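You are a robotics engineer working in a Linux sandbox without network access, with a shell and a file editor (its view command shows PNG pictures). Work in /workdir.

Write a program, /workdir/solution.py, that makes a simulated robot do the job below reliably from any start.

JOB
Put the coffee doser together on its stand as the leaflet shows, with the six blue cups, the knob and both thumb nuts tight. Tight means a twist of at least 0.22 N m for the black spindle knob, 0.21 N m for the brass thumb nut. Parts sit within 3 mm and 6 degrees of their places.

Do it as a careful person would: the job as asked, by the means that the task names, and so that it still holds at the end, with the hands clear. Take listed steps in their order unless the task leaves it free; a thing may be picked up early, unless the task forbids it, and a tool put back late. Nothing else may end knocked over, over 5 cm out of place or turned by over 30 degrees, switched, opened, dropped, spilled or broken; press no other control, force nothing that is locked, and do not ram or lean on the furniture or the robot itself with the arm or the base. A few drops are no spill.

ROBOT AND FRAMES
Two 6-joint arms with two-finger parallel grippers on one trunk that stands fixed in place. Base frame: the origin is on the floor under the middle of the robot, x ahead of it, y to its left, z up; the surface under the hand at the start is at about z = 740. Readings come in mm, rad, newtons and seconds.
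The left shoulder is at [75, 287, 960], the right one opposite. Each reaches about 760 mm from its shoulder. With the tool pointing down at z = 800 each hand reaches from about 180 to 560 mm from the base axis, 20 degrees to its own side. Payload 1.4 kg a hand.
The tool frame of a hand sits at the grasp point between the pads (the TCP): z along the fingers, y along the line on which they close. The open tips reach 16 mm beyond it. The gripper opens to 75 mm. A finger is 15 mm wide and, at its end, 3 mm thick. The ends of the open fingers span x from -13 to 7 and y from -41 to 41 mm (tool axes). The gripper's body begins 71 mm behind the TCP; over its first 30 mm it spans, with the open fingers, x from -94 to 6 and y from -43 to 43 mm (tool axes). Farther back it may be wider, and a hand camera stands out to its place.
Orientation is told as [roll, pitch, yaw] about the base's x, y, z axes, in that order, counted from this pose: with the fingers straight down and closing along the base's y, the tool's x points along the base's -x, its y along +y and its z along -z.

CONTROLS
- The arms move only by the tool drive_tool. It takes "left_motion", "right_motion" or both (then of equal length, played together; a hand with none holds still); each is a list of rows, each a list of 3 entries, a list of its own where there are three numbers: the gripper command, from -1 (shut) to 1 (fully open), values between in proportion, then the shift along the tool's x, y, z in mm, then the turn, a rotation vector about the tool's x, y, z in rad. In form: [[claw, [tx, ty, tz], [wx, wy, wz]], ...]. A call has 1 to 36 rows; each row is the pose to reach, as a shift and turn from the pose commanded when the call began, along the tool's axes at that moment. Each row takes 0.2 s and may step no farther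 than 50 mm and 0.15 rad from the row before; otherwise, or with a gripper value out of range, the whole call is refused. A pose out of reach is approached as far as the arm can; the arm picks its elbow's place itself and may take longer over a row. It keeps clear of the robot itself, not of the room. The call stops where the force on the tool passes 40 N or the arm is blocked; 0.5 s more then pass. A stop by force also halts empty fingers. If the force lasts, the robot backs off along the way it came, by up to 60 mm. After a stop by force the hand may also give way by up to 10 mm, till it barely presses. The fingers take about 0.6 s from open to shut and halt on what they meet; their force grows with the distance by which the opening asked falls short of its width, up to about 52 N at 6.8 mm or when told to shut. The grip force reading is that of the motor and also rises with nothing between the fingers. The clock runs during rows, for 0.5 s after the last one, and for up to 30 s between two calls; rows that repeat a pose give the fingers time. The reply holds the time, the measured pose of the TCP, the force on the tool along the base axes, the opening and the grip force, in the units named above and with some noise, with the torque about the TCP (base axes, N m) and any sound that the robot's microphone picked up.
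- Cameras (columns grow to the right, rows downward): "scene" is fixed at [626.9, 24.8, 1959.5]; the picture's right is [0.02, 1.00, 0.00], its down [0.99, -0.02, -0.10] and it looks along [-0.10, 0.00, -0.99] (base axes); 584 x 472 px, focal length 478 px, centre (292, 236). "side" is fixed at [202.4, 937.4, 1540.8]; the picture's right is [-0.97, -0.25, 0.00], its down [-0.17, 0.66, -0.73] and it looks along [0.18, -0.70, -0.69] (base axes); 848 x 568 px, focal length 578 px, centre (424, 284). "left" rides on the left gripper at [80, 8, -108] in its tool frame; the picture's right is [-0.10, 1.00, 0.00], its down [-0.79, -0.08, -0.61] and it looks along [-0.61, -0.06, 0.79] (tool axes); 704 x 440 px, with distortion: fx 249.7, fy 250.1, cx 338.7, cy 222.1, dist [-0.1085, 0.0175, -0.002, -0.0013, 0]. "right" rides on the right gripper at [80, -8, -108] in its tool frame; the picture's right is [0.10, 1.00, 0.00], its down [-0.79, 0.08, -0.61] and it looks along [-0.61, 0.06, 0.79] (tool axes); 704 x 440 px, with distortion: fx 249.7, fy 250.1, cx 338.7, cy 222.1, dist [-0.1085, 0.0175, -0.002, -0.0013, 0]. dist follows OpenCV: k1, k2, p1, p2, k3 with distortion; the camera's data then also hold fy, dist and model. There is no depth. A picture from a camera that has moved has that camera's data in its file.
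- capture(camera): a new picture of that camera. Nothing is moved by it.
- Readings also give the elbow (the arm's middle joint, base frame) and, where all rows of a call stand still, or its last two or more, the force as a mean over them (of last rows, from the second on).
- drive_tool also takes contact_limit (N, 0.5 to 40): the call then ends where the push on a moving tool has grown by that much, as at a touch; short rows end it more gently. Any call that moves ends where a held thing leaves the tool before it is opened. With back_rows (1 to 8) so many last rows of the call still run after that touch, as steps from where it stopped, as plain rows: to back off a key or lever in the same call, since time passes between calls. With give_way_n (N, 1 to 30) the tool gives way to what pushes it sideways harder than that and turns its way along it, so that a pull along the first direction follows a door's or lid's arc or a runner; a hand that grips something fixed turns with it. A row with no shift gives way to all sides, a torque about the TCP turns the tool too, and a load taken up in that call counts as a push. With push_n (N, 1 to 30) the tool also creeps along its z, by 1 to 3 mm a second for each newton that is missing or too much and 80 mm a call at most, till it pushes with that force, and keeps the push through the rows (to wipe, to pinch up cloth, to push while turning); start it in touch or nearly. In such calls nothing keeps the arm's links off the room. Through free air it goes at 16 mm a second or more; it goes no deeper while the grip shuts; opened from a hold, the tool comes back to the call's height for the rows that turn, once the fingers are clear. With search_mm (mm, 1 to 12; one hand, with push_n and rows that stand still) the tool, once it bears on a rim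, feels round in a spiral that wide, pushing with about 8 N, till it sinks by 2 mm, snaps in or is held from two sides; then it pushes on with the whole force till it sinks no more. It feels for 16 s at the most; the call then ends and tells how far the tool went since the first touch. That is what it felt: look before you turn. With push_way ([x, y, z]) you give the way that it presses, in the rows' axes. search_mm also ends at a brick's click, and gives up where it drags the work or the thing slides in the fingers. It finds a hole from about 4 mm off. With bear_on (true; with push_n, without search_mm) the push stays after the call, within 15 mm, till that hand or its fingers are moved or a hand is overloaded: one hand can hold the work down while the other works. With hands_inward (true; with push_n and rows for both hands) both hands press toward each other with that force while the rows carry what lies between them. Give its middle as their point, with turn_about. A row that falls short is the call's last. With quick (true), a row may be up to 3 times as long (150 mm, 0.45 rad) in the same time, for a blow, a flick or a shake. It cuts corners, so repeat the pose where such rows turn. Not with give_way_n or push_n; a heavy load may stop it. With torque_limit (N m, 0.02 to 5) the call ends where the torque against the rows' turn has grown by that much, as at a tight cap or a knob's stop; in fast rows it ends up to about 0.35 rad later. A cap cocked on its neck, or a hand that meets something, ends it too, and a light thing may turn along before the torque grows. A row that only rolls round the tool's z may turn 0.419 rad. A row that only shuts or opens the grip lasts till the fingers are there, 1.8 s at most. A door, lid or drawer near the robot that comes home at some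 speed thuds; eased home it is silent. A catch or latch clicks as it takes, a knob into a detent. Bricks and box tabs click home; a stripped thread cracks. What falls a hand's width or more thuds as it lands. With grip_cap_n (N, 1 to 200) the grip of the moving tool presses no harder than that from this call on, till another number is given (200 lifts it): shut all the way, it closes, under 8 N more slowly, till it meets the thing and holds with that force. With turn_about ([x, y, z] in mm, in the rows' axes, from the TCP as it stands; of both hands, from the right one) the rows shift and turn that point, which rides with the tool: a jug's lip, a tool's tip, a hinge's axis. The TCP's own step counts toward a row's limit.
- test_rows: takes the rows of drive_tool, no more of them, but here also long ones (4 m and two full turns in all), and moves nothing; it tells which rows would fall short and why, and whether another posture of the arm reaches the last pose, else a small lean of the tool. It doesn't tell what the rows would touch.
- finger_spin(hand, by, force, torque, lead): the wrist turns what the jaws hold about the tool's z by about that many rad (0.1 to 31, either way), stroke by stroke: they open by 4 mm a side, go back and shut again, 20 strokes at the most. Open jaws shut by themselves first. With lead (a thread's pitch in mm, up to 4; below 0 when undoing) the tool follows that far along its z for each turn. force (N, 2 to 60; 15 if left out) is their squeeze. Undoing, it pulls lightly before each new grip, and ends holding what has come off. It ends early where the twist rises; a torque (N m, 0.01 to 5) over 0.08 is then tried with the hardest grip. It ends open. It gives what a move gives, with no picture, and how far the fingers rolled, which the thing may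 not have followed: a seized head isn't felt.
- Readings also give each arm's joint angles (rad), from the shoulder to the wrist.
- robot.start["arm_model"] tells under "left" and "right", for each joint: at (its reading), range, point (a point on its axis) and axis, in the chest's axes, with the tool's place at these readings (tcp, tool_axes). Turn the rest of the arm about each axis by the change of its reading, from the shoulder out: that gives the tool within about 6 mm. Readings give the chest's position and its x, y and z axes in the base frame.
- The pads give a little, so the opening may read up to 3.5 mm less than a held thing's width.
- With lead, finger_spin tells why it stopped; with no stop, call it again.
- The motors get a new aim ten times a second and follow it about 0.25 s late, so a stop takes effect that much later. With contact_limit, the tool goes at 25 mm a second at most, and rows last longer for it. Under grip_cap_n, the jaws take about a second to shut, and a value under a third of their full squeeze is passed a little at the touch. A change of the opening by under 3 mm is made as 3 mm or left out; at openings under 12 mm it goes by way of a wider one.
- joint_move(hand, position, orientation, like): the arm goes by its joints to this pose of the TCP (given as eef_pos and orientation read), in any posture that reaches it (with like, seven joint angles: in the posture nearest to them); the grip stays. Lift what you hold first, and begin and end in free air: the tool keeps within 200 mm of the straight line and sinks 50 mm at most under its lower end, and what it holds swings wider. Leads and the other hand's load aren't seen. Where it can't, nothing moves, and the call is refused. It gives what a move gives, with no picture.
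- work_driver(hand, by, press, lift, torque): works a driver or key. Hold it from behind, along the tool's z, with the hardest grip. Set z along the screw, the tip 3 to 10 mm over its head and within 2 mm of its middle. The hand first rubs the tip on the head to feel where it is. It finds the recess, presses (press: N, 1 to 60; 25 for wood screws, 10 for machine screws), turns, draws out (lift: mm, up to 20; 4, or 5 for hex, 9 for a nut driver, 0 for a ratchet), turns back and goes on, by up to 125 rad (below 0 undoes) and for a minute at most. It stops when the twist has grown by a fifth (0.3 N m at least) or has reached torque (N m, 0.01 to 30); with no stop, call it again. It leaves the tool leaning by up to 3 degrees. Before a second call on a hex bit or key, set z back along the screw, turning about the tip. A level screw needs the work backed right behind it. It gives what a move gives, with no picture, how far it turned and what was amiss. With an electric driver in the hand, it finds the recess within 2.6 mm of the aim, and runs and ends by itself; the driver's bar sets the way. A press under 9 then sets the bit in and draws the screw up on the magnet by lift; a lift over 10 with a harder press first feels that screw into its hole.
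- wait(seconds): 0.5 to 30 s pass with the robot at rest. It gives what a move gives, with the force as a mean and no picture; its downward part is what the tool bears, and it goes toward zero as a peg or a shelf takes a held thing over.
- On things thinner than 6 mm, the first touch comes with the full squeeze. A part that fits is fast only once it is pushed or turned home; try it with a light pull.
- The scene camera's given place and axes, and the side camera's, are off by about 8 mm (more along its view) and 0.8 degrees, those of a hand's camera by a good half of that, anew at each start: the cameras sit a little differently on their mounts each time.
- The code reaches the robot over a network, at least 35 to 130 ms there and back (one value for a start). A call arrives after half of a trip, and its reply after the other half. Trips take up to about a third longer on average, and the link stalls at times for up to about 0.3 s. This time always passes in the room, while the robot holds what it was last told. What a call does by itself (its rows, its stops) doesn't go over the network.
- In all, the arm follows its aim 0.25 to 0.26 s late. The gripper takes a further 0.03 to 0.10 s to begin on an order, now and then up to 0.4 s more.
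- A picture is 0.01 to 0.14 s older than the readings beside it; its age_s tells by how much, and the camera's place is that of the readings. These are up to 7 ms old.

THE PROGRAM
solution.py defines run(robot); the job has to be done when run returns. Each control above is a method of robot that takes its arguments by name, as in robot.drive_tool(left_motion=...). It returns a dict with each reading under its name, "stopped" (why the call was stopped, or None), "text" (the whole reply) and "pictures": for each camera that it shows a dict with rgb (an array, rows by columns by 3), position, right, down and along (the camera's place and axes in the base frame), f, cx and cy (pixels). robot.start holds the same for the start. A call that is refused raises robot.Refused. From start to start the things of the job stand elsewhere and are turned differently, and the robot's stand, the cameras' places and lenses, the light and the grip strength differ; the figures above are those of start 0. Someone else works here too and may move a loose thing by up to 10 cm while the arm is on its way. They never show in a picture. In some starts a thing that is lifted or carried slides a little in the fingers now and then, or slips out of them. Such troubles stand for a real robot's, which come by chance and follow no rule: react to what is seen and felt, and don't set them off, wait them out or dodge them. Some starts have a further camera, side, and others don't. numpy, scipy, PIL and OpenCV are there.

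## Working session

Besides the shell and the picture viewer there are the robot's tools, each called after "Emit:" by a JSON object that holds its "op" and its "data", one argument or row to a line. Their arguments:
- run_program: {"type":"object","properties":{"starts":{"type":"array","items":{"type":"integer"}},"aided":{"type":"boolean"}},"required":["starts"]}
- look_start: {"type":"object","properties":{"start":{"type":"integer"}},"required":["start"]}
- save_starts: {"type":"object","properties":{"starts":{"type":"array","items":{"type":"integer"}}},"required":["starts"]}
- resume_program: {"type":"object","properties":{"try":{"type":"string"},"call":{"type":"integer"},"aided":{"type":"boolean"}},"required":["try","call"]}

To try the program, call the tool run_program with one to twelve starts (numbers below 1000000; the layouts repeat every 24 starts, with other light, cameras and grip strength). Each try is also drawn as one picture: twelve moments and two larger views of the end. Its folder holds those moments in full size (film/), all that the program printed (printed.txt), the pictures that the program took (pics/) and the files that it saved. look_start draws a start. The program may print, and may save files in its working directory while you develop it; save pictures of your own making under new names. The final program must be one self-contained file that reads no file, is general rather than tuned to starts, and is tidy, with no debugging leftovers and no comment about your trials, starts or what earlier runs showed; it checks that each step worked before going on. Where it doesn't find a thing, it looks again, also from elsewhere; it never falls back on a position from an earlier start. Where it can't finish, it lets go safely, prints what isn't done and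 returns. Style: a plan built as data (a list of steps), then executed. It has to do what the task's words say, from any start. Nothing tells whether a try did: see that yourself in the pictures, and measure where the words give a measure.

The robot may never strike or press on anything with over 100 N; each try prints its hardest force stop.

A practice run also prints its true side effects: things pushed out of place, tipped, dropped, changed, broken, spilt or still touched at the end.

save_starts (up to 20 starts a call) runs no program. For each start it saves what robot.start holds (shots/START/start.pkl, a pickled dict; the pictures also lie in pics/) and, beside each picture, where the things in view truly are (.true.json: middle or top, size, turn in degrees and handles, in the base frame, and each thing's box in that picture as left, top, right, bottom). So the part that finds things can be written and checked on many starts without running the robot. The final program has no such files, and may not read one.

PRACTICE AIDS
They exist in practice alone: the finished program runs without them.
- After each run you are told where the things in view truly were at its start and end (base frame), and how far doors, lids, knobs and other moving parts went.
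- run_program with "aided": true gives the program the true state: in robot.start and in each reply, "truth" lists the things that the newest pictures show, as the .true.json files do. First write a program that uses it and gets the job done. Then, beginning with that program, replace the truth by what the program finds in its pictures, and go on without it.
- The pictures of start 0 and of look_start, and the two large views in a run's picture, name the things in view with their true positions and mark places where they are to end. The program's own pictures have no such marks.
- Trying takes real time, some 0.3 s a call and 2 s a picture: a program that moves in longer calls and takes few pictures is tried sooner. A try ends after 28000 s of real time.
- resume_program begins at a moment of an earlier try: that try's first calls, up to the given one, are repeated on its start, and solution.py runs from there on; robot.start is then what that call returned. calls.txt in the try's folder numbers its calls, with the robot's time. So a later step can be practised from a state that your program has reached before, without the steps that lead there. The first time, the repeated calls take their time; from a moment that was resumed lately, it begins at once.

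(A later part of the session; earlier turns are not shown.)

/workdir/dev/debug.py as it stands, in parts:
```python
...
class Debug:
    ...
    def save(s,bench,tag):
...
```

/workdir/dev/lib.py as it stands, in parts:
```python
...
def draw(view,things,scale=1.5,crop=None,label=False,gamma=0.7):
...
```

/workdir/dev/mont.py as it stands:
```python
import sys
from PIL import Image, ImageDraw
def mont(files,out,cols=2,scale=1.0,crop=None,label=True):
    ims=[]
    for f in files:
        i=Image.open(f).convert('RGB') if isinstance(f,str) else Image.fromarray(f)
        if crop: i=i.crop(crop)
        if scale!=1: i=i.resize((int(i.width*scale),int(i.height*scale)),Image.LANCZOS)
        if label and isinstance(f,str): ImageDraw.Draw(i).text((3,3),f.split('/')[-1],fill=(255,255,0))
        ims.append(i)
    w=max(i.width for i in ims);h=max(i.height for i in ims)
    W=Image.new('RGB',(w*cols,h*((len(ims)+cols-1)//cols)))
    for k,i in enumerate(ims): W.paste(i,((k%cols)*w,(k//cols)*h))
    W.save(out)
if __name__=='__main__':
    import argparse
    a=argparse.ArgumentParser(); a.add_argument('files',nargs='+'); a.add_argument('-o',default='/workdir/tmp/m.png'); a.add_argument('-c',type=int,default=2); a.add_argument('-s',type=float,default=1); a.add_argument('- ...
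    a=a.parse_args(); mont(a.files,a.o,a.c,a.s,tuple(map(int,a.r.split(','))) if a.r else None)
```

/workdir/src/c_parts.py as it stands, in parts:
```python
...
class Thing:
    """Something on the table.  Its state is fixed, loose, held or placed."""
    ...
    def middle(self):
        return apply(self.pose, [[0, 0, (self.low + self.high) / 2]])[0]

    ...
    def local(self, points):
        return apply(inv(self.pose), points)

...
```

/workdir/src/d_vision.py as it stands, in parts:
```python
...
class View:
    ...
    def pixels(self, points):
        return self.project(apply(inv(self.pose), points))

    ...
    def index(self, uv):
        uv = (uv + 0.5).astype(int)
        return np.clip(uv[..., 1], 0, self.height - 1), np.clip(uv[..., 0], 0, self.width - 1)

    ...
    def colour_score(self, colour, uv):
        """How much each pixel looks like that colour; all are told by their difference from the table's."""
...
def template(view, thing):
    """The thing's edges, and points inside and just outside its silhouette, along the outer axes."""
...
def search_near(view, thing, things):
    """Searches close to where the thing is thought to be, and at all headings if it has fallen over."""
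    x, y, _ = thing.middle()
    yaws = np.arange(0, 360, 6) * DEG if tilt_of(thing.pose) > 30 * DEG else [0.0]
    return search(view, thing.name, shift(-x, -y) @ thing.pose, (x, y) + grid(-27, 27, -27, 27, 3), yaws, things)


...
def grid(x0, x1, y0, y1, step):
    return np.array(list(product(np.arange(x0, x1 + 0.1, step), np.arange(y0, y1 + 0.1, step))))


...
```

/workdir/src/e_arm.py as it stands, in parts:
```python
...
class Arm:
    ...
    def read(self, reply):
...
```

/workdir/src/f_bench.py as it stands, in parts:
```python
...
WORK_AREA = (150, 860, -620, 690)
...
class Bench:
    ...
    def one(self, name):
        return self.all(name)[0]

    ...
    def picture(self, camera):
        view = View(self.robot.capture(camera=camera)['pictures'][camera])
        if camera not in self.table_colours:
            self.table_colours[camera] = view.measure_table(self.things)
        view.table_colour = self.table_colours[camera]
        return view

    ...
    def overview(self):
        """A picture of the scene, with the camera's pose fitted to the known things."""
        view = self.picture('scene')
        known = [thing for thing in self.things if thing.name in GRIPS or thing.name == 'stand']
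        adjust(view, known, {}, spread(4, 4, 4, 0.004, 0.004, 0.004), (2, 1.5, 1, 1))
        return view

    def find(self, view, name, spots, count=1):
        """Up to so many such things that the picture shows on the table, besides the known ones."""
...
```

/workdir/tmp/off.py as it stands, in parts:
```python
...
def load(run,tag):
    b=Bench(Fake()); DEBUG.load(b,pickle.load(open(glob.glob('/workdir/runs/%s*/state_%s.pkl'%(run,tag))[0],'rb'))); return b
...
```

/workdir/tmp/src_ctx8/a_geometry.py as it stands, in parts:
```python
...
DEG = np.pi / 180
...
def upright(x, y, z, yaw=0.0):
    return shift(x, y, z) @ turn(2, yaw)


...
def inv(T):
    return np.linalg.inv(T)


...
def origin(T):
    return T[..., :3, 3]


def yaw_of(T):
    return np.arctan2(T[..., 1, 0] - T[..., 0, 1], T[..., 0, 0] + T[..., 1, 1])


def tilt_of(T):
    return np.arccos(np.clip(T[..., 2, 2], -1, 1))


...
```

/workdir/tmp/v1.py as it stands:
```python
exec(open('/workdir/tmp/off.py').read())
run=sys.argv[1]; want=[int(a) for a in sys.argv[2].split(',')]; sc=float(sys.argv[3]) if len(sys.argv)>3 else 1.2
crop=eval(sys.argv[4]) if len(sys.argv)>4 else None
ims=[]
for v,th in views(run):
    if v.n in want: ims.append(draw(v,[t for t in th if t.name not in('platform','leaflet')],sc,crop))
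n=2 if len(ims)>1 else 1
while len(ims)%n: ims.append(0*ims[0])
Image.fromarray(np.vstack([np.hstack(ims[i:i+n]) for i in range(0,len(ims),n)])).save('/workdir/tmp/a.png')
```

```bash
cd /workdir; sed -n 372,500p runs/038_start204/log.txt | cut -c1-200; ls runs/038_start204 runs/038_start204/film
```

```text
** pick bridge [ 528.5 -188.8  740. ] right cost 11.3 lean 55 yaw -1 -> 95 [-40.6   0.3  16.9] to [609.8 -18.4 860. ] tilt 0 -> 8 t 1157
   look#469 r d [ 0.2  0.4 -0.1] [ 0.3  2.5 -0.2] sta0.68 pla0.81 dis0.64 rot0.81 bri0.74 cup0.73 cup0.77 cup0.54 red0.64 spa0.83
   look#471 r d [-0.   0.1 -0.2] [ 1.9  3.  -0.8] sta0.75 pla0.86 rot0.84 bri0.66 red0.57
   settle [  0.7   0.3  -0.2   3.9  -4.8 -10.3]
   gap 46.1 54.3
   slide 0.6586302123824702 0.815628322503596 [  2.6  -0.7 -12.2  34.2  99.2  18.1]
   look#473 r d [0.1 0.5 0. ] [-0.5 -0.4 -2.3] sta0.76 pla0.85 rot0.81 bri0.66 red0.57
   hold [-0.7  0.   0.4 -3.1  2.7  3. ]
   slide 0.03274516163674111 0.5907050223299475 [ -2.2  21.3   8.1   7.8 -17.6  22. ]
   SLID
   look#476 r d [ 0.5  0.6 -0.3] [ 1.9 -3.1  1.4] sta0.67 pla0.74 dis0.72 rot0.65 bri0.59 cup0.76 cup0.79 cup0.73 cup0.71 cup0.69 cup0.80 kno0.30 spa0.60 spa0.62
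   slide 0.14396481219091464 0.7364367911935068 [   4.5    4.9  -21.6 -113.6    8.6  -23.8]
   SLID
   look#478 r d [-0.2  0.9  0.2] [ 1.1 -0.3 -0. ] sta0.74 pla0.71 dis0.55 rot0.65 bri0.74 cup0.79 cup0.14 cup0.11 cup0.47 cup0.79 kno0.61 spa0.62
   slid [ -28.6    0.2    6.3   32.9 -100.7   -9.9]
   slide 0.048532691669742736 0.6453120283980252 [ -6.1  -4.1  20.4 103.7 -25.2  26.7]
   SLID
   look#480 r d [-0.5 -0.1 -0.6] [ 0.7  1.7 -0.2] sta0.70 pla0.74 dis0.64 rot0.69 bri0.65 cup0.78 cup0.76 cup0.60 cup0.59 cup0.71 cup0.76 kno0.03 spa0.64 spa0.72
   stuck 0 [ -3.6  -1.1  24.3 114.1 -40.1  41.6] [0. 0.] [6.1, 2.1, -1.6] 45.7
   at 1 [ 0.2 -0.5 12.3 -7.8  5.1  1. ] [1.2 0.4] [4.3, 0.1, -1.6] 45.7
   slide 0.06364043901402 0.6113194497591752 [-0.7 -5.3  8.3 31.8  4.2  7.3]
   SLID
   look#486 r d [ 0.3 -1.1 -0.1] [-1.5 -0.6 -2.2] sta0.72 pla0.70 dis0.62 rot0.67 bri0.62 cup0.72 cup0.78 cup0.65 cup0.03 cup0.68 cup0.72 kno0.07 spa0.68 spa0.07
   stuck 2 [-0.6 -6.8 20.  40.2  7.9  4.2] [0.1 0.8] [6.3, -0.3, -0.5] 45.7
   slide 0.5646810895575921 0.6131812514138089 [  2.4   5.    0.1   2.6  -2.9 -30.3]
   look#489 r d [-0.1 -0.7  0.4] [-2.   0.1 -0.4] sta0.75 pla0.67 dis0.57 rot0.71 bri0.57 cup0.01 cup0.77 cup0.57 cup0.06 cup0.69 cup0.79 kno0.37 spa0.66 spa0.04
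   stuck 3 [  0.3  -6.5  14.4 -15.2  14.4 -16.7] [-0.6  2.2] [4.3, -1.4, 1.1] 45.7
   look#492 r d [-0.   0.5  0.4] [-0.6  0.5 -0.8] sta0.72 pla0.71 dis0.57 rot0.68 bri0.60 cup0.01 cup0.79 cup0.63 cup0.12 cup0.66 cup0.79 kno0.38 spa0.66
   stuck 4 [  2.2  -6.2  14.7 -16.1  -3.6  -7.3] [ 0.  -0.8] [1.1, -1.3, 0.1] 45.7
   slide 0.5615202125491 0.594221324121191 [-1.1  2.7 -0.2 -4.3  0.2 31.5]
   look#496 r d [ 0.1 -0.5 -0.1] [ 0.2 -0.3  0.1] sta0.75 pla0.69 dis0.59 rot0.70 bri0.56 cup0.11 cup0.78 cup0.64 cup0.22 cup0.67 cup0.79 kno0.30 spa0.66 spa0.02
   stuck 5 [  2.2  -6.1  16.8  -0.    1.  -19.2] [-0.6  3.3] [8.1, -1.2, 0.7] 45.7
   at 6 [ -0.8  -6.1  18.  -14.    4.3 -13.1] [-2.6  0.4] [3.6, -1.8, -0.5] 45.7
   look#501 r d [-0.2  0.2 -0.3] [-0.7  1.5 -0.3] sta0.73 pla0.71 dis0.57 rot0.70 bri0.59 cup0.02 cup0.78 cup0.56 cup0.05 cup0.68 cup0.78 kno0.38 spa0.66 spa0.02
   stuck 7 [  0.5  -6.2  14.1 -23.4  12.3  -6.1] [ 0.9 -0. ] [3.3, -1.5, -0.8] 45.7
   slide 0.5820779977102623 0.6206945181789758 [  0.9   2.5   0.1   3.1  -2.8 -24.9]
   look#505 r d [ 0.2 -0.4  0.2] [ 0.4 -1.7 -0.1] sta0.74 pla0.68 dis0.58 rot0.70 bri0.58 cup0.06 cup0.77 cup0.67 cup0.44 cup0.65 cup0.77 kno0.43 spa0.66 spa0.01
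   stuck 8 [  3.3  -6.   16.3  -1.2  -7.9 -26.2] [-1.5  4.1] [8.5, -1.8, 1.3] 45.7
   look#508 r d [-0.2  0.2  0.1] [-0.5  2.2 -0.2] sta0.74 pla0.69 dis0.57 rot0.68 bri0.57 cup0.01 cup0.78 cup0.60 cup0.04 cup0.65 cup0.75 kno0.39 spa0.68 spa0.05
   stuck 9 [ -0.1  -6.4  15.  -11.5  -1.8 -10.4] [-1.7 -2. ] [4.6, -0.9, -0.7] 45.7
   look#511 r d [-0.1  0.   0.3] [-0.6 -0.4 -0.7] sta0.73 pla0.70 dis0.57 rot0.68 bri0.60 cup0.01 cup0.78 cup0.60 cup0.05 cup0.65 cup0.76 kno0.38 spa0.66
   stuck 10 [  0.7  -6.2  14.9 -17.4  15.4 -10.3] [1.1 2.9] [-7.4, -3.3, -1.9] 45.7
   slide 0.5574088175850567 0.5901161983993378 [-1.4  3.1 -0.2 -3.7  1.1 25.7]
   look#515 r d [ 0.3 -0.2 -0.3] [ 0.4 -1.6 -0.1] sta0.72 pla0.66 dis0.59 rot0.68 bri0.56 cup0.04 cup0.78 cup0.63 cup0.29 cup0.64 cup0.76 kno0.39 spa0.65 spa0.01
   stuck 11 [  3.   -6.2  16.4  -2.1 -14.3 -22.4] [-3.2  2.1] [7.7, -1.2, 0.3] 45.7
   look#518 r d [-0.3  0.5  0. ] [-0.2  1.2  1.6] sta0.72 pla0.69 dis0.58 rot0.67 bri0.58 cup0.02 cup0.80 cup0.61 cup0.07 cup0.67 cup0.79 kno0.39 spa0.66
   stuck 12 [  1.2  -6.3  14.8 -14.5   2.5 -11.7] [ 0.3 -2.1] [6.9, -0.3, 0.9] 45.7
   look#521 r d [-0.1 -0.5 -0.1] [-0.3  0.1 -2.1] sta0.72 pla0.71 dis0.59 rot0.69 bri0.59 cup0.00 cup0.76 cup0.59 cup0.31 cup0.67 cup0.78 kno0.44 spa0.67
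   stuck 13 [  4.   -6.1  15.5 -12.2  -7.  -14.9] [-0.2  5.3] [5.1, -1.8, 1.9] 45.7
   look#525 r d [ 0.5  0.2 -0. ] [ 0.2 -1.9  0.7] sta0.73 pla0.70 dis0.60 rot0.69 bri0.58 cup0.01 cup0.79 cup0.60 cup0.30 cup0.68 cup0.79 kno0.38 spa0.66 spa0.00
   stuck 14 [  3.1  -6.3  16.   -7.5 -21.9 -14.4] [-3.  -1.5] [3.4, -1.1, -0.5] 45.7
   look#528 r d [-0.5  0.1 -0. ] [-1.2  1.8 -1. ] sta0.71 pla0.75 dis0.58 rot0.70 bri0.56 cup0.01 cup0.78 cup0.60 cup0.17 cup0.69 cup0.79 kno0.40 spa0.66
   stuck 15 [  3.4  -6.1  14.3 -20.    2.  -15.6] [1.4 0.9] [5.6, -2.1, 0.6] 45.7
   look#531 r d [ 0.1 -0.2  0.2] [ 0.2 -0.6 -0.2] sta0.70 pla0.73 dis0.58 rot0.68 bri0.56 cup0.01 cup0.79 cup0.59 cup0.24 cup0.68 cup0.79 kno0.40 spa0.67
   stuck 16 [  3.4  -6.1  15.2 -14.2  -9.9 -15.5] [-2.8  4.6] [6.5, -1.7, 0.8] 45.7
   look#535 r d [ 0.1  0.3 -0. ] [ 1.2 -0.   1.2] sta0.71 pla0.74 dis0.61 rot0.67 bri0.57 cup0.09 cup0.79 cup0.64 cup0.34 cup0.69 cup0.79 kno0.40 spa0.67 spa0.01
   stuck 17 [  3.9  -6.   17.3   3.9 -18.3 -15.7] [-0.9 -3.6] [7.4, -0.8, 0.0] 45.7
Trouble: the bridge does not go in
   slide 0.04949147302570053 0.6940311714700291 [  7.1  -4.7 -13.8  29.3  68.1  -0.1]
   SLID
   look#543 r d [-0.2 -0.1 -0.1] [-3.5 -0.4 -0.2] bri0.69
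   look#545 r d [-0.  -0.1 -0.3] [-0.1 -0.3 -1. ] bri0.68
   slid [ -9.6   0.9  10.5   4.  -82.4  -5.3]
   down [ 0.7 -2.6  4.1 -7.6 -8.5 -7.3]
   look#550 r d [ 0.2 -0.1 -0.8] [1.7 3.3 1.6] bri0.62
   gone bridge [ 475.  -520.3  740. ] 1.16 [ 476.2 -521.9  740. ]
   find bridge [(1.22, [262.0, -292.4, 740.0], 0)]
   find holder [(1.21, [262.6, -218.8, 740.0], 0)]
   look#554 r d [0.3 0.  0.4] [ 0.4 -2.3  1.1] sta0.78 pla0.75 dis0.79 rot0.66 cup0.80 cup0.77 kno0.57
   find bridge [(2.62, [268.5, 86.3, 740.0], 0)]
   find holder [(3.58, [612.8, -309.2, 740.0], 0)]
** pick bridge [268.5  86.3 740. ] right cost 11.1 lean 54 yaw 91 -> 95 [-40.5   0.4  17.1] to [609.8 -18.4 860. ] tilt 0 -> 8 t 1388
   look#557 r d [-0.  -0.4  0.2] [ 5.7  8.1 -1.5] sta0.85 bri0.31
   shows bridge 1.27 0.21
   shows bridge 2.16 0.4
   shifted [-8.4 -2.4  0.  -0.   0.  -0. ]
   look#559 r d [1.1 0.1 0.2] [-0.2  2.7 -1.3] sta0.84 bri0.32
   settle [-0.5 -0.7 -1.8 -5.7  0.8 -3.8]
   gap 0.0 41.5
Trouble: the fingers have missed the bridge
** pick bridge [260.   83.9 740. ] right cost 11.4 lean 47 yaw 90 -> 96 [-39.9   0.4  17.7] to [609.8 -18.4 860. ] tilt 0 -> 12 t 1426
   look#573 r d [-0.1 -0.4  1.1] [ 3.9  6.7 -1.2] sta0.85 bri0.42
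   shows bridge 2.33 0.42
   shows bridge 2.33 0.43
   look#575 r d [-0.3 -0.1 -0.1] [-0.2 -1.   0.9] sta0.83 bri0.39
   settle [ 0.5 -0.  -0.8 -2.5  7.5  5.9]
   gap 0.0 36.8
Trouble: the fingers have missed the bridge
   gone bridge [258.2  83.3 740. ] 1.0 [266.7  80.8 740. ]
   find bridge [(1.24, [260.5, -292.8, 740.0], 0)]
   look#587 r d [0.3 0.1 0.5] [ 1.6 -1.6  1.2] sta0.77 pla0.77 dis0.79 rot0.70 cup0.79 cup0.78 kno0.60
   find bridge [(2.64, [268.1, 90.3, 740.0], 0)]
** pick bridge [268.1  90.3 740. ] right cost 11.1 lean 54 yaw 91 -> 95 [-40.5   0.4  17.1] to [609.8 -18.4 860. ] tilt 0 -> 8 t 1475
   look#590 r d [ 0.  -0.3  0.1] [ 3.1  5.7 -1.3] sta0.85 bri0.29
   shows bridge 1.41 0.23
   shows bridge 2.17 0.39
   shifted [ -8.4 -11.7   0.    0.    0.   -0. ]
   look#592 r d [ 1.   0.3 -0.7] [ 6.2  1.6 -1.8] sta0.84 bri0.28
   settle [-0.  -0.7 -1.2 -9.1 -1.5 -1.6]
   gap 0.0 40.8
Trouble: the fingers have missed the bridge
** pick bridge [259.7  78.6 740. ] right cost 11.4 lean 47 yaw 91 -> 96 [-39.9   0.4  17.7] to [609.8 -18.4 860. ] tilt 0 -> 12 t 1511
   look#605 r d [-0.2 -0.4  1.1] [5.  6.3 0. ] sta0.85 bri0.38
   shows bridge 1.54 0.26
   shows bridge 2.23 0.4
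   shifted [ -2.1 -17.8  -0.    0.    0.   -0. ]
   look#607 r d [-0.4 -0.  -0.3] [1.4 3.2 1.3] sta0.84 bri0.38
   settle [ 0.3 -0.  -1.9 -7.1  6.2 -1.3]
   gap 0.0 39.1
Trouble: the fingers have missed the bridge
   gone bridge [257.7  60.8 740. ] 0.94 [265.7  59.  740. ]
   find bridge [(1.21, [260.1, -292.7, 740.0], 0)]
   look#619 r d [0.1 0.1 0.2] [ 1.4 -0.1  1.5] sta0.78 pla0.77 dis0.79 rot0.71 cup0.79 cup0.79 kno0.62
   find bridge [(2.79, [267.8, 58.1, 740.0], 0)]
** pick bridge [267.8  58.1 740. ] right cost 11.2 lean 54 yaw 91 -> 95 [-40.5   0.4  17.1] to [609.8 -18.4 860. ] tilt 0 -> 8 t 1561
   look#622 r d [-0.  -0.4  0.5] [-1.7  4.1 -1.6] sta0.85 bri0.31
   shows bridge 1.33 0.23
   shows bridge 2.33 0.43
   shifted [-4.1  3.2 -0.   0.  -0.  -0. ]
   look#624 r d [-0.2 -0.1  0.1] [-3.  -3.   1.3] sta0.82 bri0.19
   settle [-0.1 -0.8 -2.4 -7.1  6.5 -2.5]
   gap 0.0 41.4
Trouble: the fingers have missed the bridge
Not done: put on the bridge
Not done: put on the nut
Not done: screw down the nut
Not done: put on the nut
Not done: screw down the nut
Not done: put on the hopper
runs/038_start204:
calls.txt
drives.pkl
film
film.png
log.txt
looks.pkl
pics
printed.txt
solution.py
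state_ready.pkl
state_s01.pkl
state_s02.pkl
state_s03.pkl
state_s04.pkl
state_s05.pkl
state_s06.pkl
state_s07.pkl
state_s08.pkl
state_s09.pkl
state_s10.pkl
state_s11.pkl
state_s12.pkl
state_s13.pkl
state_s14.pkl

runs/038_start204/film:
00_0s.png
01_78s.png
02_182s.png
03_283s.png
04_395s.png
05_549s.png
06_809s.png
07_1006s.png
08_1219s.png
09_1392s.png
10_1512s.png
11_1596s.png
```

```bash
cd /workdir; python3 tmp/v1.py 038_start204 473,476,478,480,486,489 1.1
```

```text
(no output)
```

View /workdir/tmp/a.png

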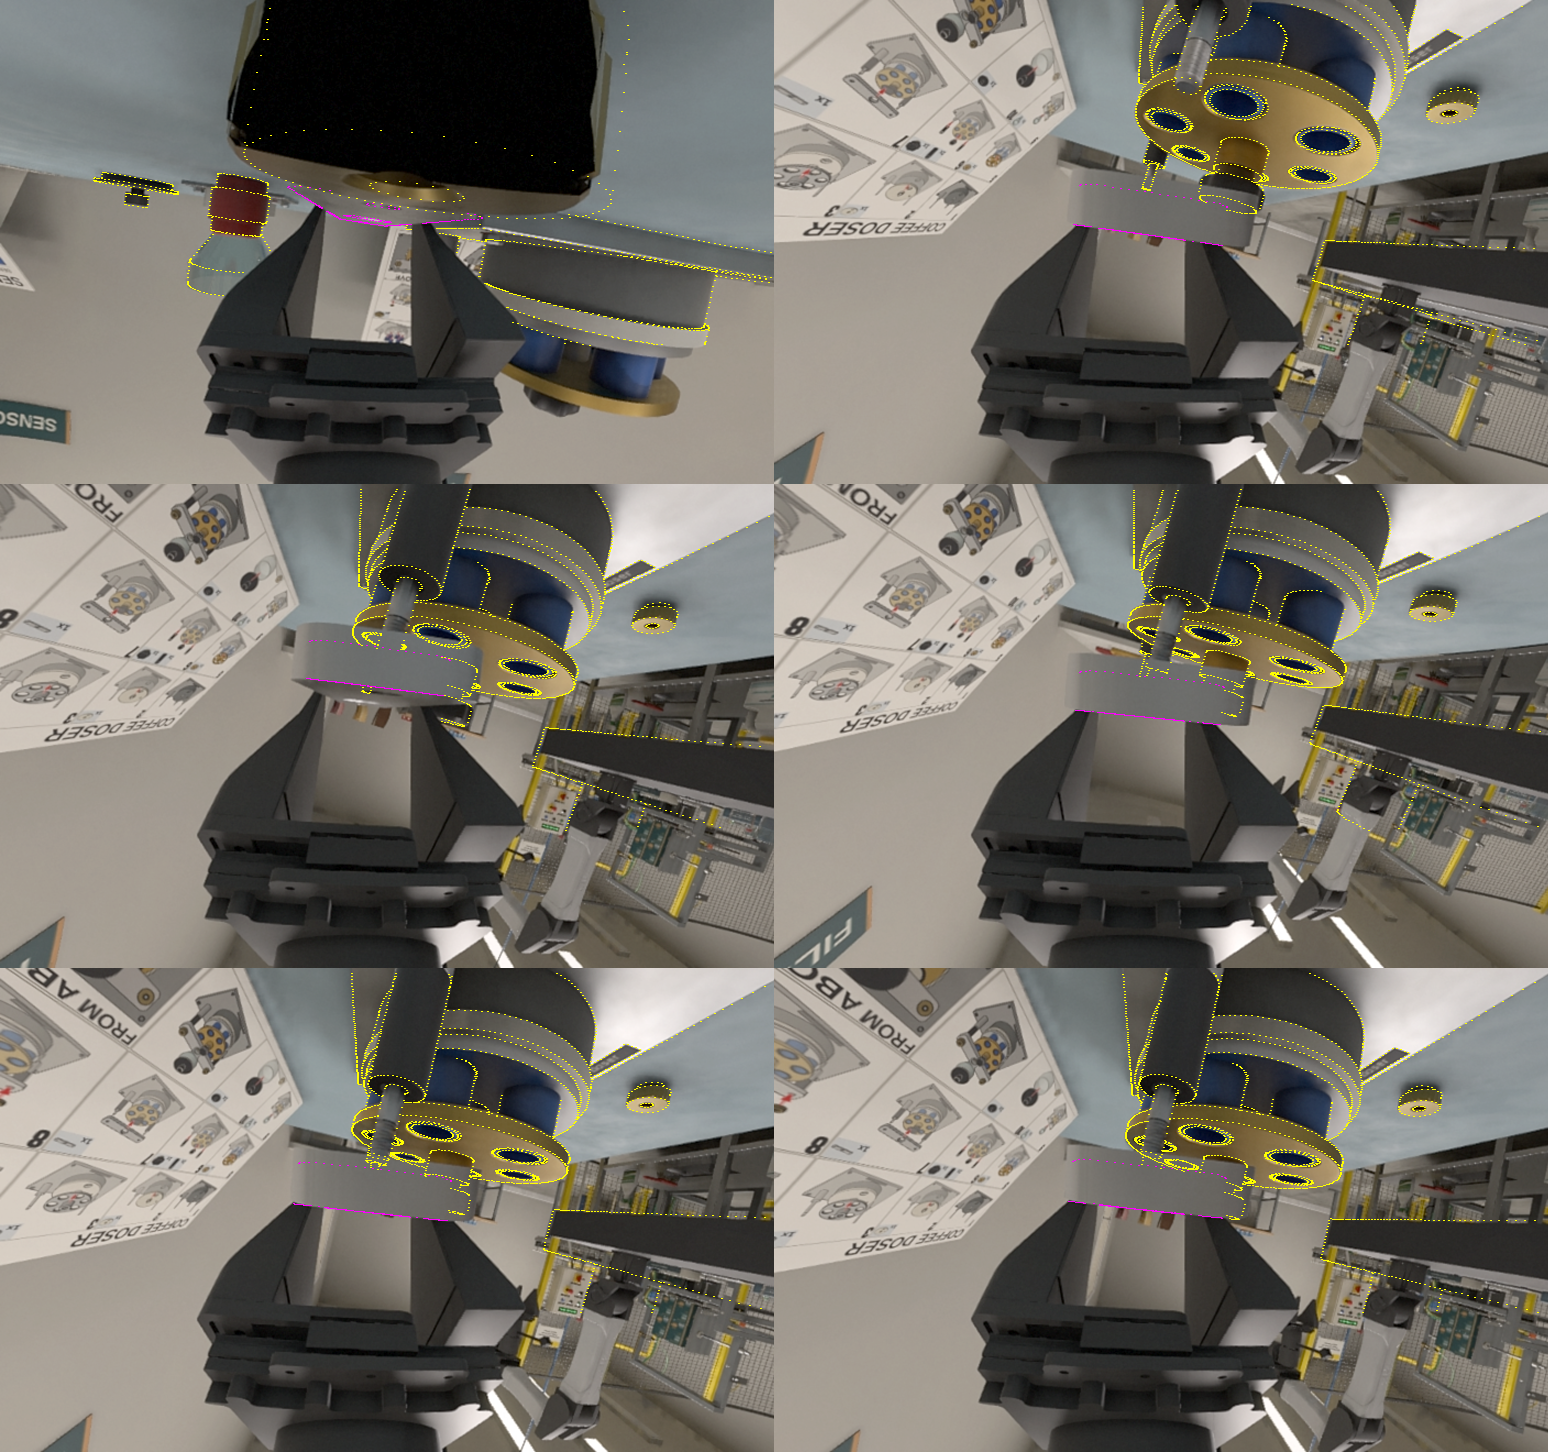

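```bash
cd /workdir; cat > tmp/b1.py <<'EOF'
exec(open('/workdir/tmp/off.py').read())
run=sys.argv[1]; lo,hi=int(sys.argv[2]),int(sys.argv[3]); name=sys.argv[4] if len(sys.argv)>4 else 'bridge'
d=glob.glob('/workdir/runs/%s*'%run)[0]
for L in pickle.load(open(d+'/looks.pkl','rb')):
    if lo<=L['n']<=hi:
        th={n:(p,s) for n,p,s in L['things']}
        if name not in th: continue
        t=Thing(name,th[name][0]); st=th['stand'][0]
        tr=[x for x in L['truth'] if name in x['name']]; ts=[x for x in L['truth'] if 'stand' in x['name']]
        tool=L['pose']@inv(L['mount'])
        hold=inv(t.pose)@tool
        print(L['n'],th[name][1],'est',(t.middle()-[*origin(st)[:2],0]).round(1),'tilt %.1f'%(tilt_of(t.pose)/DEG),'hold',origin(hold).round(1),'| true',[(np.round(np.array(x['centre'])-[*ts[0]['centre'][:2],0],1),x['yaw'],x['tilt']) for x in tr] if ts else [(x['centre'],x['yaw'],x['tilt']) for x in tr], 'cam in part',t.local([origin(L['pose'])])[0].round(0))
EOF
python3 tmp/b1.py 038_start204 465 560; python3 -c "
import pickle
L=pickle.load(open('/workdir/runs/038_start204/looks.pkl','rb'))
print(L[-20]['truth'][:3])"
```

```text
469 loose est [ -28.6 -172.   746. ] tilt 0.0 hold [-41.8   0.1  54.5] | true [([543.0, -167.0, 746.0], -2.0, 0)] cam in part [-172.   -7.   56.]
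471 loose est [ -28.7 -171.9  746. ] tilt 0.0 hold [-41.4  -0.   17.1] | true [([543.0, -167.0, 746.0], -2.0, 0)] cam in part [-171.   -8.   19.]
473 held est [ -28.6 -171.5  745.9] tilt 0.0 hold [-41.4   0.4  17.3] | true [([543.0, -168.0, 746.0], -2.0, 0)] cam in part [-171.   -6.   19.]
476 held est [ 49.2  18.1 905.6] tilt 9.1 hold [-62.2   0.    8.6] | true [([621.0, 3.0, 893.0], 88.0, 11)] cam in part [-192.   -5.   12.]
478 held est [ 53.9   9.2 863. ] tilt 11.3 hold [-70.    0.5  23.6] | true [([620.0, -11.0, 875.0], 90.0, 10)] cam in part [-200.   -5.   12.]
480 held est [ 47.3  -3.  890.2] tilt 12.2 hold [-65.2  -0.7   9.3] | true [([621.0, -19.0, 876.0], 89.0, 10)] cam in part [-195.   -3.   12.]
486 held est [ 50.6  -8.1 885.9] tilt 7.8 hold [-59.6  -0.    3.9] | true [([623.0, -21.0, 865.0], 87.0, 11)] cam in part [-190.   -2.   12.]
489 held est [ 51.6  -7.6 880.3] tilt 7.3 hold [-59.6  -0.1   5.2] | true [([624.0, -21.0, 863.0], 86.0, 12)] cam in part [-190.   -2.   12.]
492 held est [ 53.3  -7.3 880.7] tilt 8.3 hold [-59.6  -0.1   5. ] | true [([626.0, -21.0, 863.0], 86.0, 13)] cam in part [-190.   -2.   12.]
496 held est [ 53.4  -7.2 882.7] tilt 7.9 hold [-59.6  -0.1   3.8] | true [([626.0, -20.0, 863.0], 85.0, 13)] cam in part [-189.   -3.   12.]
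501 held est [ 51.7  -7.2 880. ] tilt 7.5 hold [-59.6  -0.3   5.5] | true [([624.0, -21.0, 863.0], 87.0, 13)] cam in part [-190.   -3.   12.]
505 held est [ 54.4  -7.1 882.2] tilt 8.5 hold [-59.6  -0.3   4.4] | true [([627.0, -20.0, 864.0], 85.0, 13)] cam in part [-189.   -3.   12.]
508 held est [ 51.   -7.5 880.9] tilt 8.1 hold [-59.6  -0.6   4.9] | true [([624.0, -21.0, 863.0], 86.0, 13)] cam in part [-190.   -4.   12.]
511 held est [ 52.   -7.2 880.9] tilt 7.2 hold [-59.6  -0.6   5. ] | true [([624.0, -21.0, 863.0], 87.0, 13)] cam in part [-190.   -4.   12.]
515 held est [ 54.1  -7.3 882.3] tilt 8.8 hold [-59.5  -0.6   4.4] | true [([627.0, -20.0, 863.0], 85.0, 13)] cam in part [-189.   -4.   12.]
518 held est [ 52.4  -7.4 880.7] tilt 7.9 hold [-59.6  -0.7   5. ] | true [([625.0, -21.0, 863.0], 86.0, 13)] cam in part [-189.   -4.   12.]
521 held est [ 55.1  -7.1 881.5] tilt 8.5 hold [-59.5  -0.8   4.7] | true [([628.0, -20.0, 863.0], 86.0, 13)] cam in part [-189.   -5.   12.]
525 held est [ 54.2  -7.3 881.9] tilt 9.3 hold [-59.5  -0.8   4.5] | true [([627.0, -20.0, 863.0], 86.0, 14)] cam in part [-189.   -5.   12.]
528 held est [ 54.5  -7.1 880.3] tilt 8.0 hold [-59.6  -0.8   5.2] | true [([627.0, -20.0, 863.0], 86.0, 13)] cam in part [-189.   -5.   12.]
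531 held est [ 54.5  -7.1 881.1] tilt 8.6 hold [-59.5  -0.9   4.8] | true [([627.0, -20.0, 863.0], 86.0, 13)] cam in part [-189.   -5.   12.]
535 held est [ 54.9  -7.2 883.3] tilt 9.0 hold [-59.5  -0.8   4. ] | true [([628.0, -20.0, 864.0], 86.0, 13)] cam in part [-189.   -5.   12.]
543 held est [ -67.7 -510.8  762.1] tilt 2.4 hold [-68.9  -0.2  13.3] | true [([487.0, -494.0, 757.0], -31.0, 6)] cam in part [-199.   -4.   12.]
545 held est [ -77.9 -504.6  755.2] tilt 0.3 hold [-69.1   0.1  14.5] | true [([477.0, -488.0, 751.0], -31.0, 2)] cam in part [-199.   -3.   12.]
550 loose est [ -82.8 -503.1  746. ] tilt 0.0 hold [-64.1   1.8  51.3] | true [([478.0, -488.0, 746.0], -30.0, 0)] cam in part [-194.   -5.   46.]
557 loose est [-289.4  103.5  746. ] tilt 0.0 hold [-42.4   1.6  54.8] | true [([478.0, -488.0, 746.0], -30.0, 0)] cam in part [-172.   -4.   59.]
559 loose est [-297.8  101.2  746. ] tilt 0.0 hold [-43.5   0.7  16.9] | true [([478.0, -488.0, 746.0], -30.0, 0)] cam in part [-173.   -5.   23.]
[{'name': 'white wear plate', 'centre': [568.0, 5.0, 796.0], 'size': [156.0, 156.0, 22.0], 'yaw': -91.0, 'tilt': 0, 'foot_top_z': [785.0, 807.0]}, {'name': 'cup rotor', 'centre': [568.0, 5.0, 813.0], 'size': [148.0, 148.0, 36.0], 'yaw': -90.0, 'tilt': 0, 'foot_top_z': [795.0, 831.0]}, {'name': 'blue dosing cup', 'centre': [620.0, 5.0, 817.0], 'size': [33.0, 33.0, 44.0], 'yaw': 24.0, 'tilt': 0, 'foot_top_z': [795.0, 839.0]}]
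```

```bash
cd /workdir; ls runs/038_start204/pics | grep -v json | grep scene | tail -14; grep -n capture runs/038_start204/calls.txt | tail -40 | cut -c1-100 | head -20
```

```text
367_scene.png
398_scene.png
509_scene.png
587_scene.png
598_scene.png
601_scene.png
615_scene.png
616_scene.png
631_scene.png
634_scene.png
647_scene.png
648_scene.png
663_scene.png
666_scene.png
492:492 1225.8 s capture
496:496 1235.5 s capture
501:501 1243.7 s capture
505:505 1253.7 s capture
508:508 1258.2 s capture
511:511 1263.0 s capture
515:515 1272.8 s capture
518:518 1277.3 s capture
521:521 1282.1 s capture
525:525 1294.3 s capture
528:528 1298.9 s capture
531:531 1303.8 s capture
535:535 1314.4 s capture
541:541 1323.9 s capture
543:543 1361.4 s capture
545:545 1364.3 s capture
550:550 1371.8 s capture
552:552 1376.7 s capture
554:554 1388.4 s capture
555:555 1392.3 s capture
```

```bash
cd /workdir; python3 -c "
from PIL import Image
a=Image.open('runs/038_start204/pics/598_scene.png').resize((1168,944),Image.LANCZOS); a.save('tmp/b.png')"; python3 tmp/v1.py 038_start204 554,557 1.1
```

```text
(no output)
```

View /workdir/tmp/b.png

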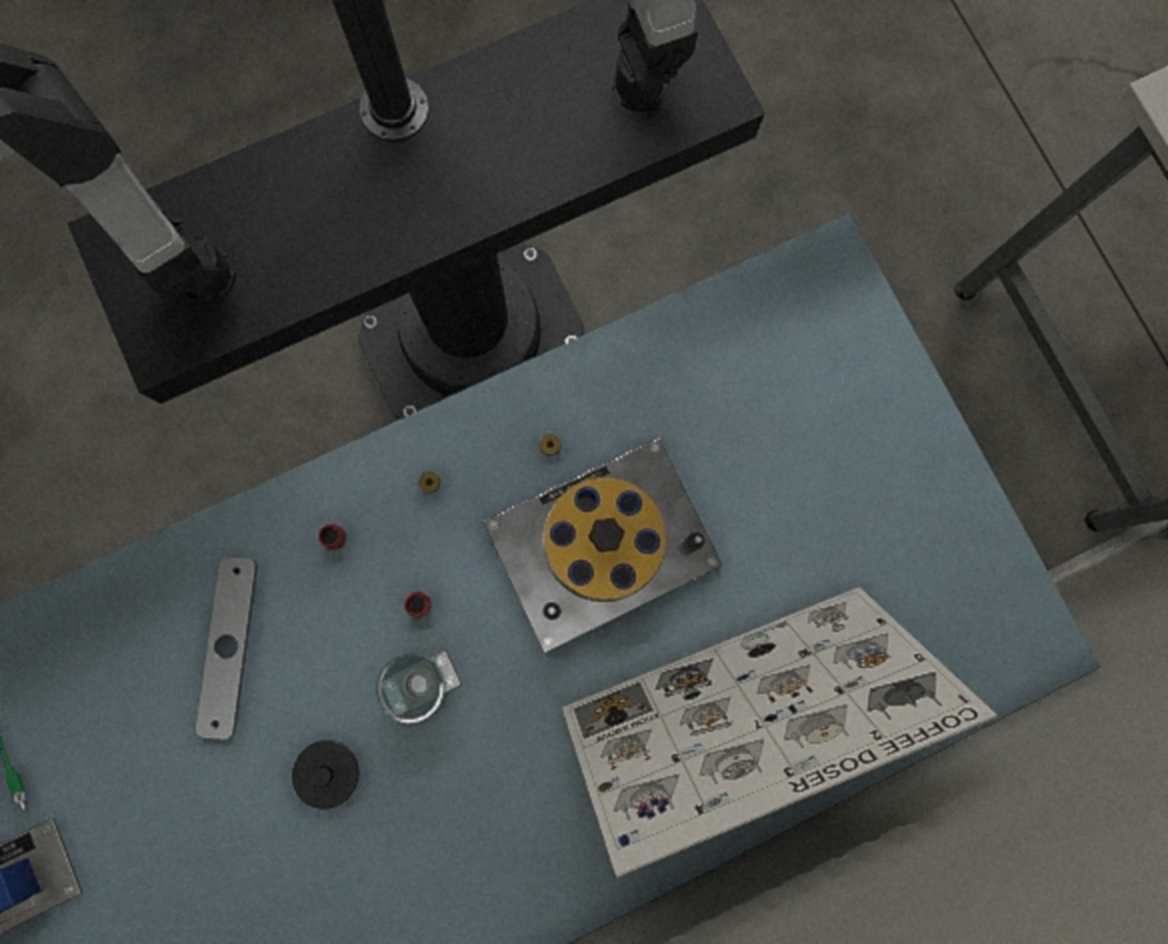

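View /workdir/tmp/a.png

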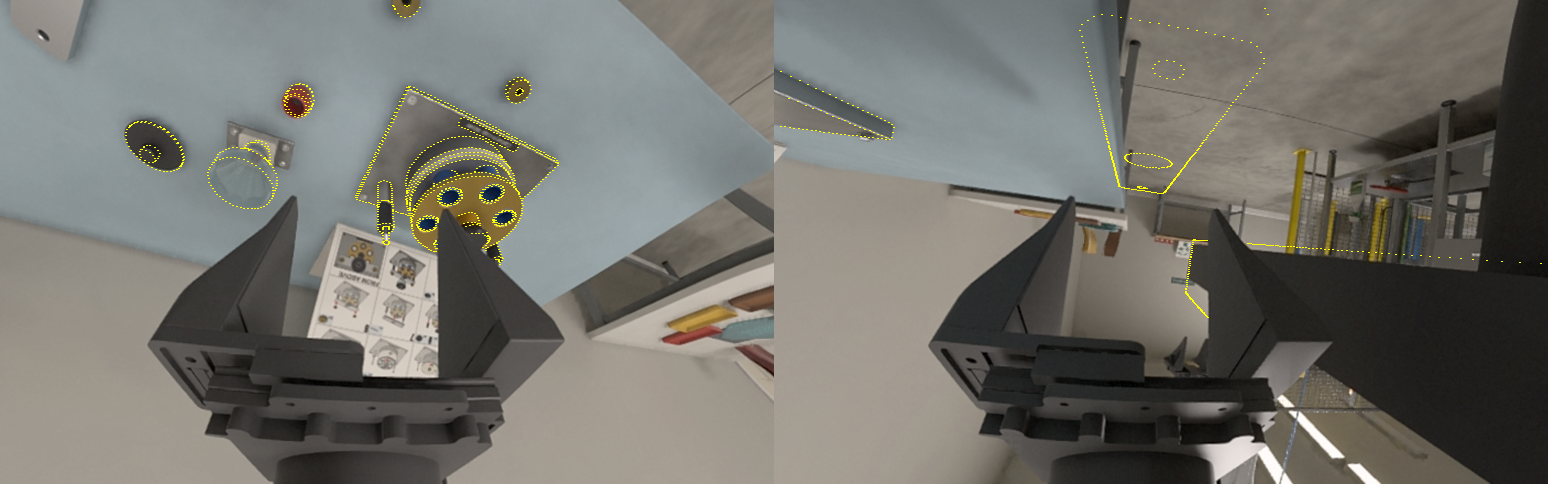

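```bash
cd /workdir; cat dev/lib.py | head -60; cat > tmp/b2.py <<'EOF'
exec(open('/workdir/tmp/off.py').read())
b=load('038_start204','s14')
def scene(b,f):
    j=json.load(open(f[:-4]+'.json')); j['rgb']=np.array(Image.open(f).convert('RGB'))
    class R:
        def capture(s,camera): return {'pictures':{camera:j}}
    b.robot=R(); return b.overview()
br=b.one('bridge'); b.things.remove(br)
v=scene(b,'runs/038_start204/pics/598_scene.png')
print(v.table_colour)
b.find(v,'bridge',grid(*WORK_AREA,7),3)
br.pose=upright(475,-520,740,-30*DEG)
for _,p in search_near(v,br,b.things): print(_,origin(p.pose),yaw_of(p.pose)/DEG)
Image.fromarray(draw(v,[t for t in b.things+[p] if t.name!='trunk'],2,None)).save('tmp/a.png')
e,d,i,o=template(v,p)
print(v.colour_score('grey',v.pixels(i)).round(1), v.colour_score('light',v.pixels(i)).mean(), v.smooth[v.index(v.pixels(i))].mean(0), v.colour_score('table',v.pixels(o)).mean())
EOF
python3 tmp/b2.py
```

```text
import glob,sys,pickle,json,time
sys.path.insert(0,'/workdir/dev')
for _f in sorted(glob.glob('/workdir/src/*.py')): exec(compile(open(_f).read(),_f,'exec'))
from mont import mont
np.set_printoptions(precision=2,suppress=True,linewidth=190)
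NAMES={'white wear plate':'plate','cup rotor':'rotor','blue dosing cup':'cup','gold top disc':'disc','black spacer':'spacer','hopper bridge':'bridge','clear hopper':'hopper','hopper lid':'lid','black spindle knob':'knob','brass thumb nut':'nut'}
def truth(s):
    seen={}
    for f in glob.glob(f'/workdir/shots/{s%24}/pics/*.true.json'):
        for t in json.load(open(f))['things']: seen[(t['name'],tuple(t['centre']))]=t
    return [(NAMES[n],np.array(c),t['yaw']) for (n,c),t in seen.items()]
def draw(view,things,scale=1.5,crop=None,label=False,gamma=0.7):
    im=(255*(view.rgb/255.)**gamma).astype(np.uint8)
    im=cv2.resize(im,None,fx=scale,fy=scale,interpolation=cv2.INTER_CUBIC)
    for t in things:
        P,_=visible_edges(view,t,things)
        if not len(P): continue
        uv=np.round((view.pixels(apply(t.pose,P))+.5)*scale-.5).astype(int)
        col=(255,0,255) if t.state=='held' else (255,255,0)
        for u,v in uv: im[v:v+(2 if scale>=2.5 else 1),u:u+2]=col
        if label: cv2.putText(im,t.name,tuple(int(a) for a in uv.max(0)),0,.4,(255,0,0))
    if crop: im=im[int(crop[1]*scale):int(crop[3]*scale),int(crop[0]*scale):int(crop[2]*scale)]
    return np.ascontiguousarray(im)
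[81.88 91.42 94.49]
   find bridge [(1.22, [260.2, -291.8, 740.0], 0), (1.17, [270.8, 191.5, 740.0], 0), (1.16, [556.2, 516.4, 740.0], 0)]
2.3526409799316834 [ 456.56 -511.93  740.  ] -31.57868662778062
[1.  1.  1.  1.  1.  0.9 0.2 1.  1.  1.  0.2 1.  1.  1.  1.  1.  1.  1.  1.  1.  1.  1.  0.8 1.  1.  0.1 1.  1.  1.  1.  1.  1.  1.  0.  1.  1.  0.8 0.8 1.  1.  0.7 1.  1.  1.  1.  1.  1. ] 0.121606655 [102.62 103.85 102.66] 1.0
```

```bash
cd /workdir; grep -h "   shows" runs/03[68]*/log.txt | awk '{print $2, $3, $4}' | sort | awk '{a[$1]=a[$1]" "$2"/"$3} END{for(k in a) print k":"a[k]}' | cut -c1-700; grep -n -B7 -A3 "is not where" runs/038_start2{17,23,24,27,29,31,32,33,37,39}/log.txt | grep -E "Trouble|shows|gone|find|pick" | cut -c1-200
```

```text
rotor: 0.51/0.08 0.51/0.08 0.67/0.08 1.01/0.13 1.08/0.15 1.2/0.17 1.46/0.26
spacer: 0.78/0.06 1.7/0.27
nut: 2.12/0.33
hopper: 0.13/0.06 0.15/0.06 0.19/0.06 0.22/0.06 0.25/0.07 0.31/0.12 0.33/0.1 0.36/0.11 0.38/0.12 0.41/0.09 0.41/0.12 0.45/0.15 0.47/0.13 0.48/0.17 0.52/0.16 0.61/0.19 0.67/0.14 0.71/0.16 0.72/0.21 0.74/0.09 0.75/0.16 0.77/0.25 0.78/0.17 0.79/0.25 0.81/0.08 0.82/0.15 0.83/0.21 0.84/0.25 0.85/0.21 0.86/0.09 0.9/0.22 0.9/0.22 0.91/0.11 0.97/0.22 0.99/0.17 1.01/0.12 1.05/0.18 1.05/0.26 1.11/0.24 1.12/0.12 1.12/0.26 1.13/0.2 1.15/0.19 1.18/0.16 1.18/0.19 1.19/0.14 1.2/0.14 1.21/0.11 1.21/0.14 1.24/0.12 1.24/0.12 1.28/0.13 1.28/0.14 1.3/0.14 1.34/0.17 1.34/0.27 1.36/0.14 1.38/0.39 1.42/0.2 1.44/0.15 1.48/0.18 1.48/0.23 1.49/0.16 1.49/0.19 1.54/0.17 1.56/0.2 1.59/0.16 1.59/0.19 1.6/0.18 1.61/0.19 1
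red: cup/1.09 cup/2.41
lid: 1.81/0.26
plate: 0.42/0.09 0.5/0.08 0.84/0.15 1.07/0.16 2.3/0.4
knob: 0.41/0.1 1.38/0.22 2.42/0.43 2.45/0.43 2.58/0.44
cup: 0.16/0.05 0.17/0.06 0.46/0.1 1.24/0.19 2.4/0.45 2.57/0.46
bridge: 1.27/0.21 1.33/0.23 1.41/0.23 1.54/0.26 2.16/0.4 2.17/0.39 2.23/0.4 2.33/0.42 2.33/0.43 2.33/0.43 2.49/0.5
disc: 0.37/0.05 0.49/0.09 0.7/0.09 0.72/0.08
runs/038_start217/log.txt-232-   shows hopper 0.13 0.06
runs/038_start217/log.txt-233-   shows hopper 0.45 0.15
runs/038_start217/log.txt-234-   find hopper [(2.86, [730.2, 94.8, 752.5], 67)]
runs/038_start217/log.txt-235-** pick cup [674.6 -39.2 740. ] right cost 2.3 lean 47 yaw 20 -> 31 [-4.1 -1.5 30.6] to [457.4 138.3 795. ] tilt 0 -> 0 t 552
runs/038_start217/log.txt-237-   shows hopper 0.48 0.17
runs/038_start217/log.txt-238-   shows hopper 1.34 0.27
runs/038_start217/log.txt:239:Trouble: the hopper is not where it was
runs/038_start217/log.txt-240-   find hopper [(1.28, [500.8, -30.4, 740.0], 0)]
runs/038_start217/log.txt-242-   shows hopper 1.77 0.21
runs/038_start217/log.txt-261-   shows hopper 0.22 0.06
runs/038_start217/log.txt-262-   shows hopper 0.25 0.07
runs/038_start217/log.txt-263-   find hopper [(2.68, [730.4, 94.5, 752.5], 67)]
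runs/038_start217/log.txt-264-** pick cup [673.8 -38.6 740. ] right cost 2.2 lean 47 yaw 20 -> 31 [-4.1 -1.5 30.6] to [457.4 138.3 795. ] tilt 0 -> 0 t 603
runs/038_start217/log.txt-266-   shows hopper 0.61 0.19
runs/038_start217/log.txt-267-   shows hopper 1.13 0.2
runs/038_start217/log.txt:268:Trouble: the hopper is not where it was
runs/038_start217/log.txt-269-   find hopper [(1.25, [500.7, -30.5, 740.0], 0)]
runs/038_start217/log.txt-271-   shows hopper 1.7 0.21
runs/038_start217/log.txt-331-** pick disc [423.7 537.  740. ] left cost 0.6 lean 23 yaw 22 -> -29 [-3.3  1.9 25. ] to [509.4 138.8 831. ] tilt 0 -> 0 t 729
runs/038_start217/log.txt-333-   shows disc 0.37 0.05
runs/038_start217/log.txt-334-   shows disc 0.72 0.08
runs/038_start217/log.txt:335:Trouble: the disc is not where it was
runs/038_start217/log.txt-336-   find disc [(2.37, [347.0, 473.3, 740.0], 0)]
runs/038_start217/log.txt-337-** pick disc [347.  473.3 740. ] left cost 0.6 lean 23 yaw 23 -> -29 [-3.3  1.9 25. ] to [509.4 138.8 831. ] tilt 0 -> 0 t 755
runs/038_start223/log.txt-61-** pick rotor [301.3 347.2 740. ] left cost 0.6 lean 16 yaw 54 -> -19 [-1.5 -1.3 29.6] to [451.  135.7 795. ] tilt 0 -> 0 t 179
runs/038_start223/log.txt-63-   shows rotor 0.51 0.08
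runs/038_start223/log.txt-64-   shows rotor 1.08 0.15
runs/038_start223/log.txt:65:Trouble: the rotor is not where it was
runs/038_start223/log.txt-66-   find rotor [(2.33, [353.1, 378.6, 740.0], 0)]
runs/038_start223/log.txt-67-** pick rotor [353.1 378.6 740. ] left cost 0.4 lean 23 yaw 43 -> -29 [-2.  -1.2 29.5] to [451.  135.7 795. ] tilt 0 -> 0 t 195
runs/038_start224/log.txt-65-** pick rotor [334.9 279.2 740. ] left cost 0.5 lean 23 yaw -29 -> -29 [-2.   1.2 29.5] to [475.2  75.9 795. ] tilt 0 -> 0 t 188
runs/038_start224/log.txt-67-   shows rotor 0.67 0.08
runs/038_start224/log.txt-68-   shows rotor 1.2 0.17
runs/038_start224/log.txt:69:Trouble: the rotor is not where it was
runs/038_start224/log.txt-70-   find rotor [(2.03, [280.8, 327.3, 740.0], 0)]
runs/038_start224/log.txt-71-** pick rotor [280.8 327.3 740. ] left cost 1.4 lean 16 yaw -58 -> -59 [-1.   1.7 29.6] to [475.2  75.9 795. ] tilt 0 -> 0 t 204
runs/038_start231/log.txt-65-** pick rotor [321.4 224.3 740. ] left cost 0.7 lean 23 yaw -40 -> -50 [-1.5  1.8 29.5] to [472.1  16.7 795. ] tilt 0 -> 0 t 192
runs/038_start231/log.txt-67-   shows rotor 0.51 0.08
runs/038_start231/log.txt-68-   shows rotor 1.01 0.13
runs/038_start231/log.txt:69:Trouble: the rotor is not where it was
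runs/038_start231/log.txt-70-   find rotor [(2.25, [375.1, 253.6, 740.0], 0)]
runs/038_start231/log.txt-71-** pick rotor [375.1 253.6 740. ] left cost 0.5 lean 23 yaw -23 -> -30 [-2.   1.2 29.5] to [472.1  16.7 795. ] tilt 0 -> 0 t 209
runs/038_start233/log.txt-34-** pick plate [527.4 307.4 740. ] left cost 0.5 lean 23 yaw -11 -> -31 [-4.1  2.4 28. ] to [484.1  62.8 785. ] tilt 0 -> 0 t 120
runs/038_start233/log.txt-36-   shows plate 0.5 0.08
runs/038_start233/log.txt-37-   shows plate 1.07 0.16
runs/038_start233/log.txt:38:Trouble: the plate is not where it was
runs/038_start233/log.txt-39-   find plate [(2.41, [594.6, 285.8, 740.0], 0)]
runs/038_start233/log.txt-40-** pick plate [594.6 285.8 740. ] left cost 0.6 lean 23 yaw -8 -> -31 [-4.1  2.4 28. ] to [484.1  62.8 785. ] tilt 0 -> 0 t 151
runs/038_start237/log.txt-33-** pick plate [491.  410.9 740. ] left cost 0.6 lean 23 yaw -10 -> -30 [-4.1  2.4 28. ] to [452.9 165.5 785. ] tilt 0 -> 0 t 112
runs/038_start237/log.txt-35-   shows plate 0.42 0.09
runs/038_start237/log.txt-36-   shows plate 0.84 0.15
runs/038_start237/log.txt:37:Trouble: the plate is not where it was
runs/038_start237/log.txt-38-   find plate [(2.6, [541.7, 417.1, 740.0], 0)]
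runs/038_start237/log.txt-39-** pick plate [541.7 417.1 740. ] left cost 0.6 lean 23 yaw -9 -> -30 [-4.1  2.4 28. ] to [452.9 165.5 785. ] tilt 0 -> 0 t 140
runs/038_start239/log.txt-173-** pick cup [ 309.1 -299.2  740. ] right cost 1.8 lean 30 yaw 50 -> 40 [-2.2 -2.6 32.3] to [478.3 112.  795. ] tilt 0 -> 0 t 441
runs/038_start239/log.txt-175-   shows cup 0.46 0.1
runs/038_start239/log.txt-176-   shows cup 1.24 0.19
runs/038_start239/log.txt:177:Trouble: the cup is not where it was
runs/038_start239/log.txt-178-   find cup [(2.45, [349.6, -250.3, 740.0], 0)]
runs/038_start239/log.txt-179-** pick cup [ 349.6 -250.3  740. ] right cost 1.2 lean 30 yaw 30 -> 40 [-3.  -1.7 32.3] to [478.3 112.  795. ] tilt 0 -> 0 t 459
```

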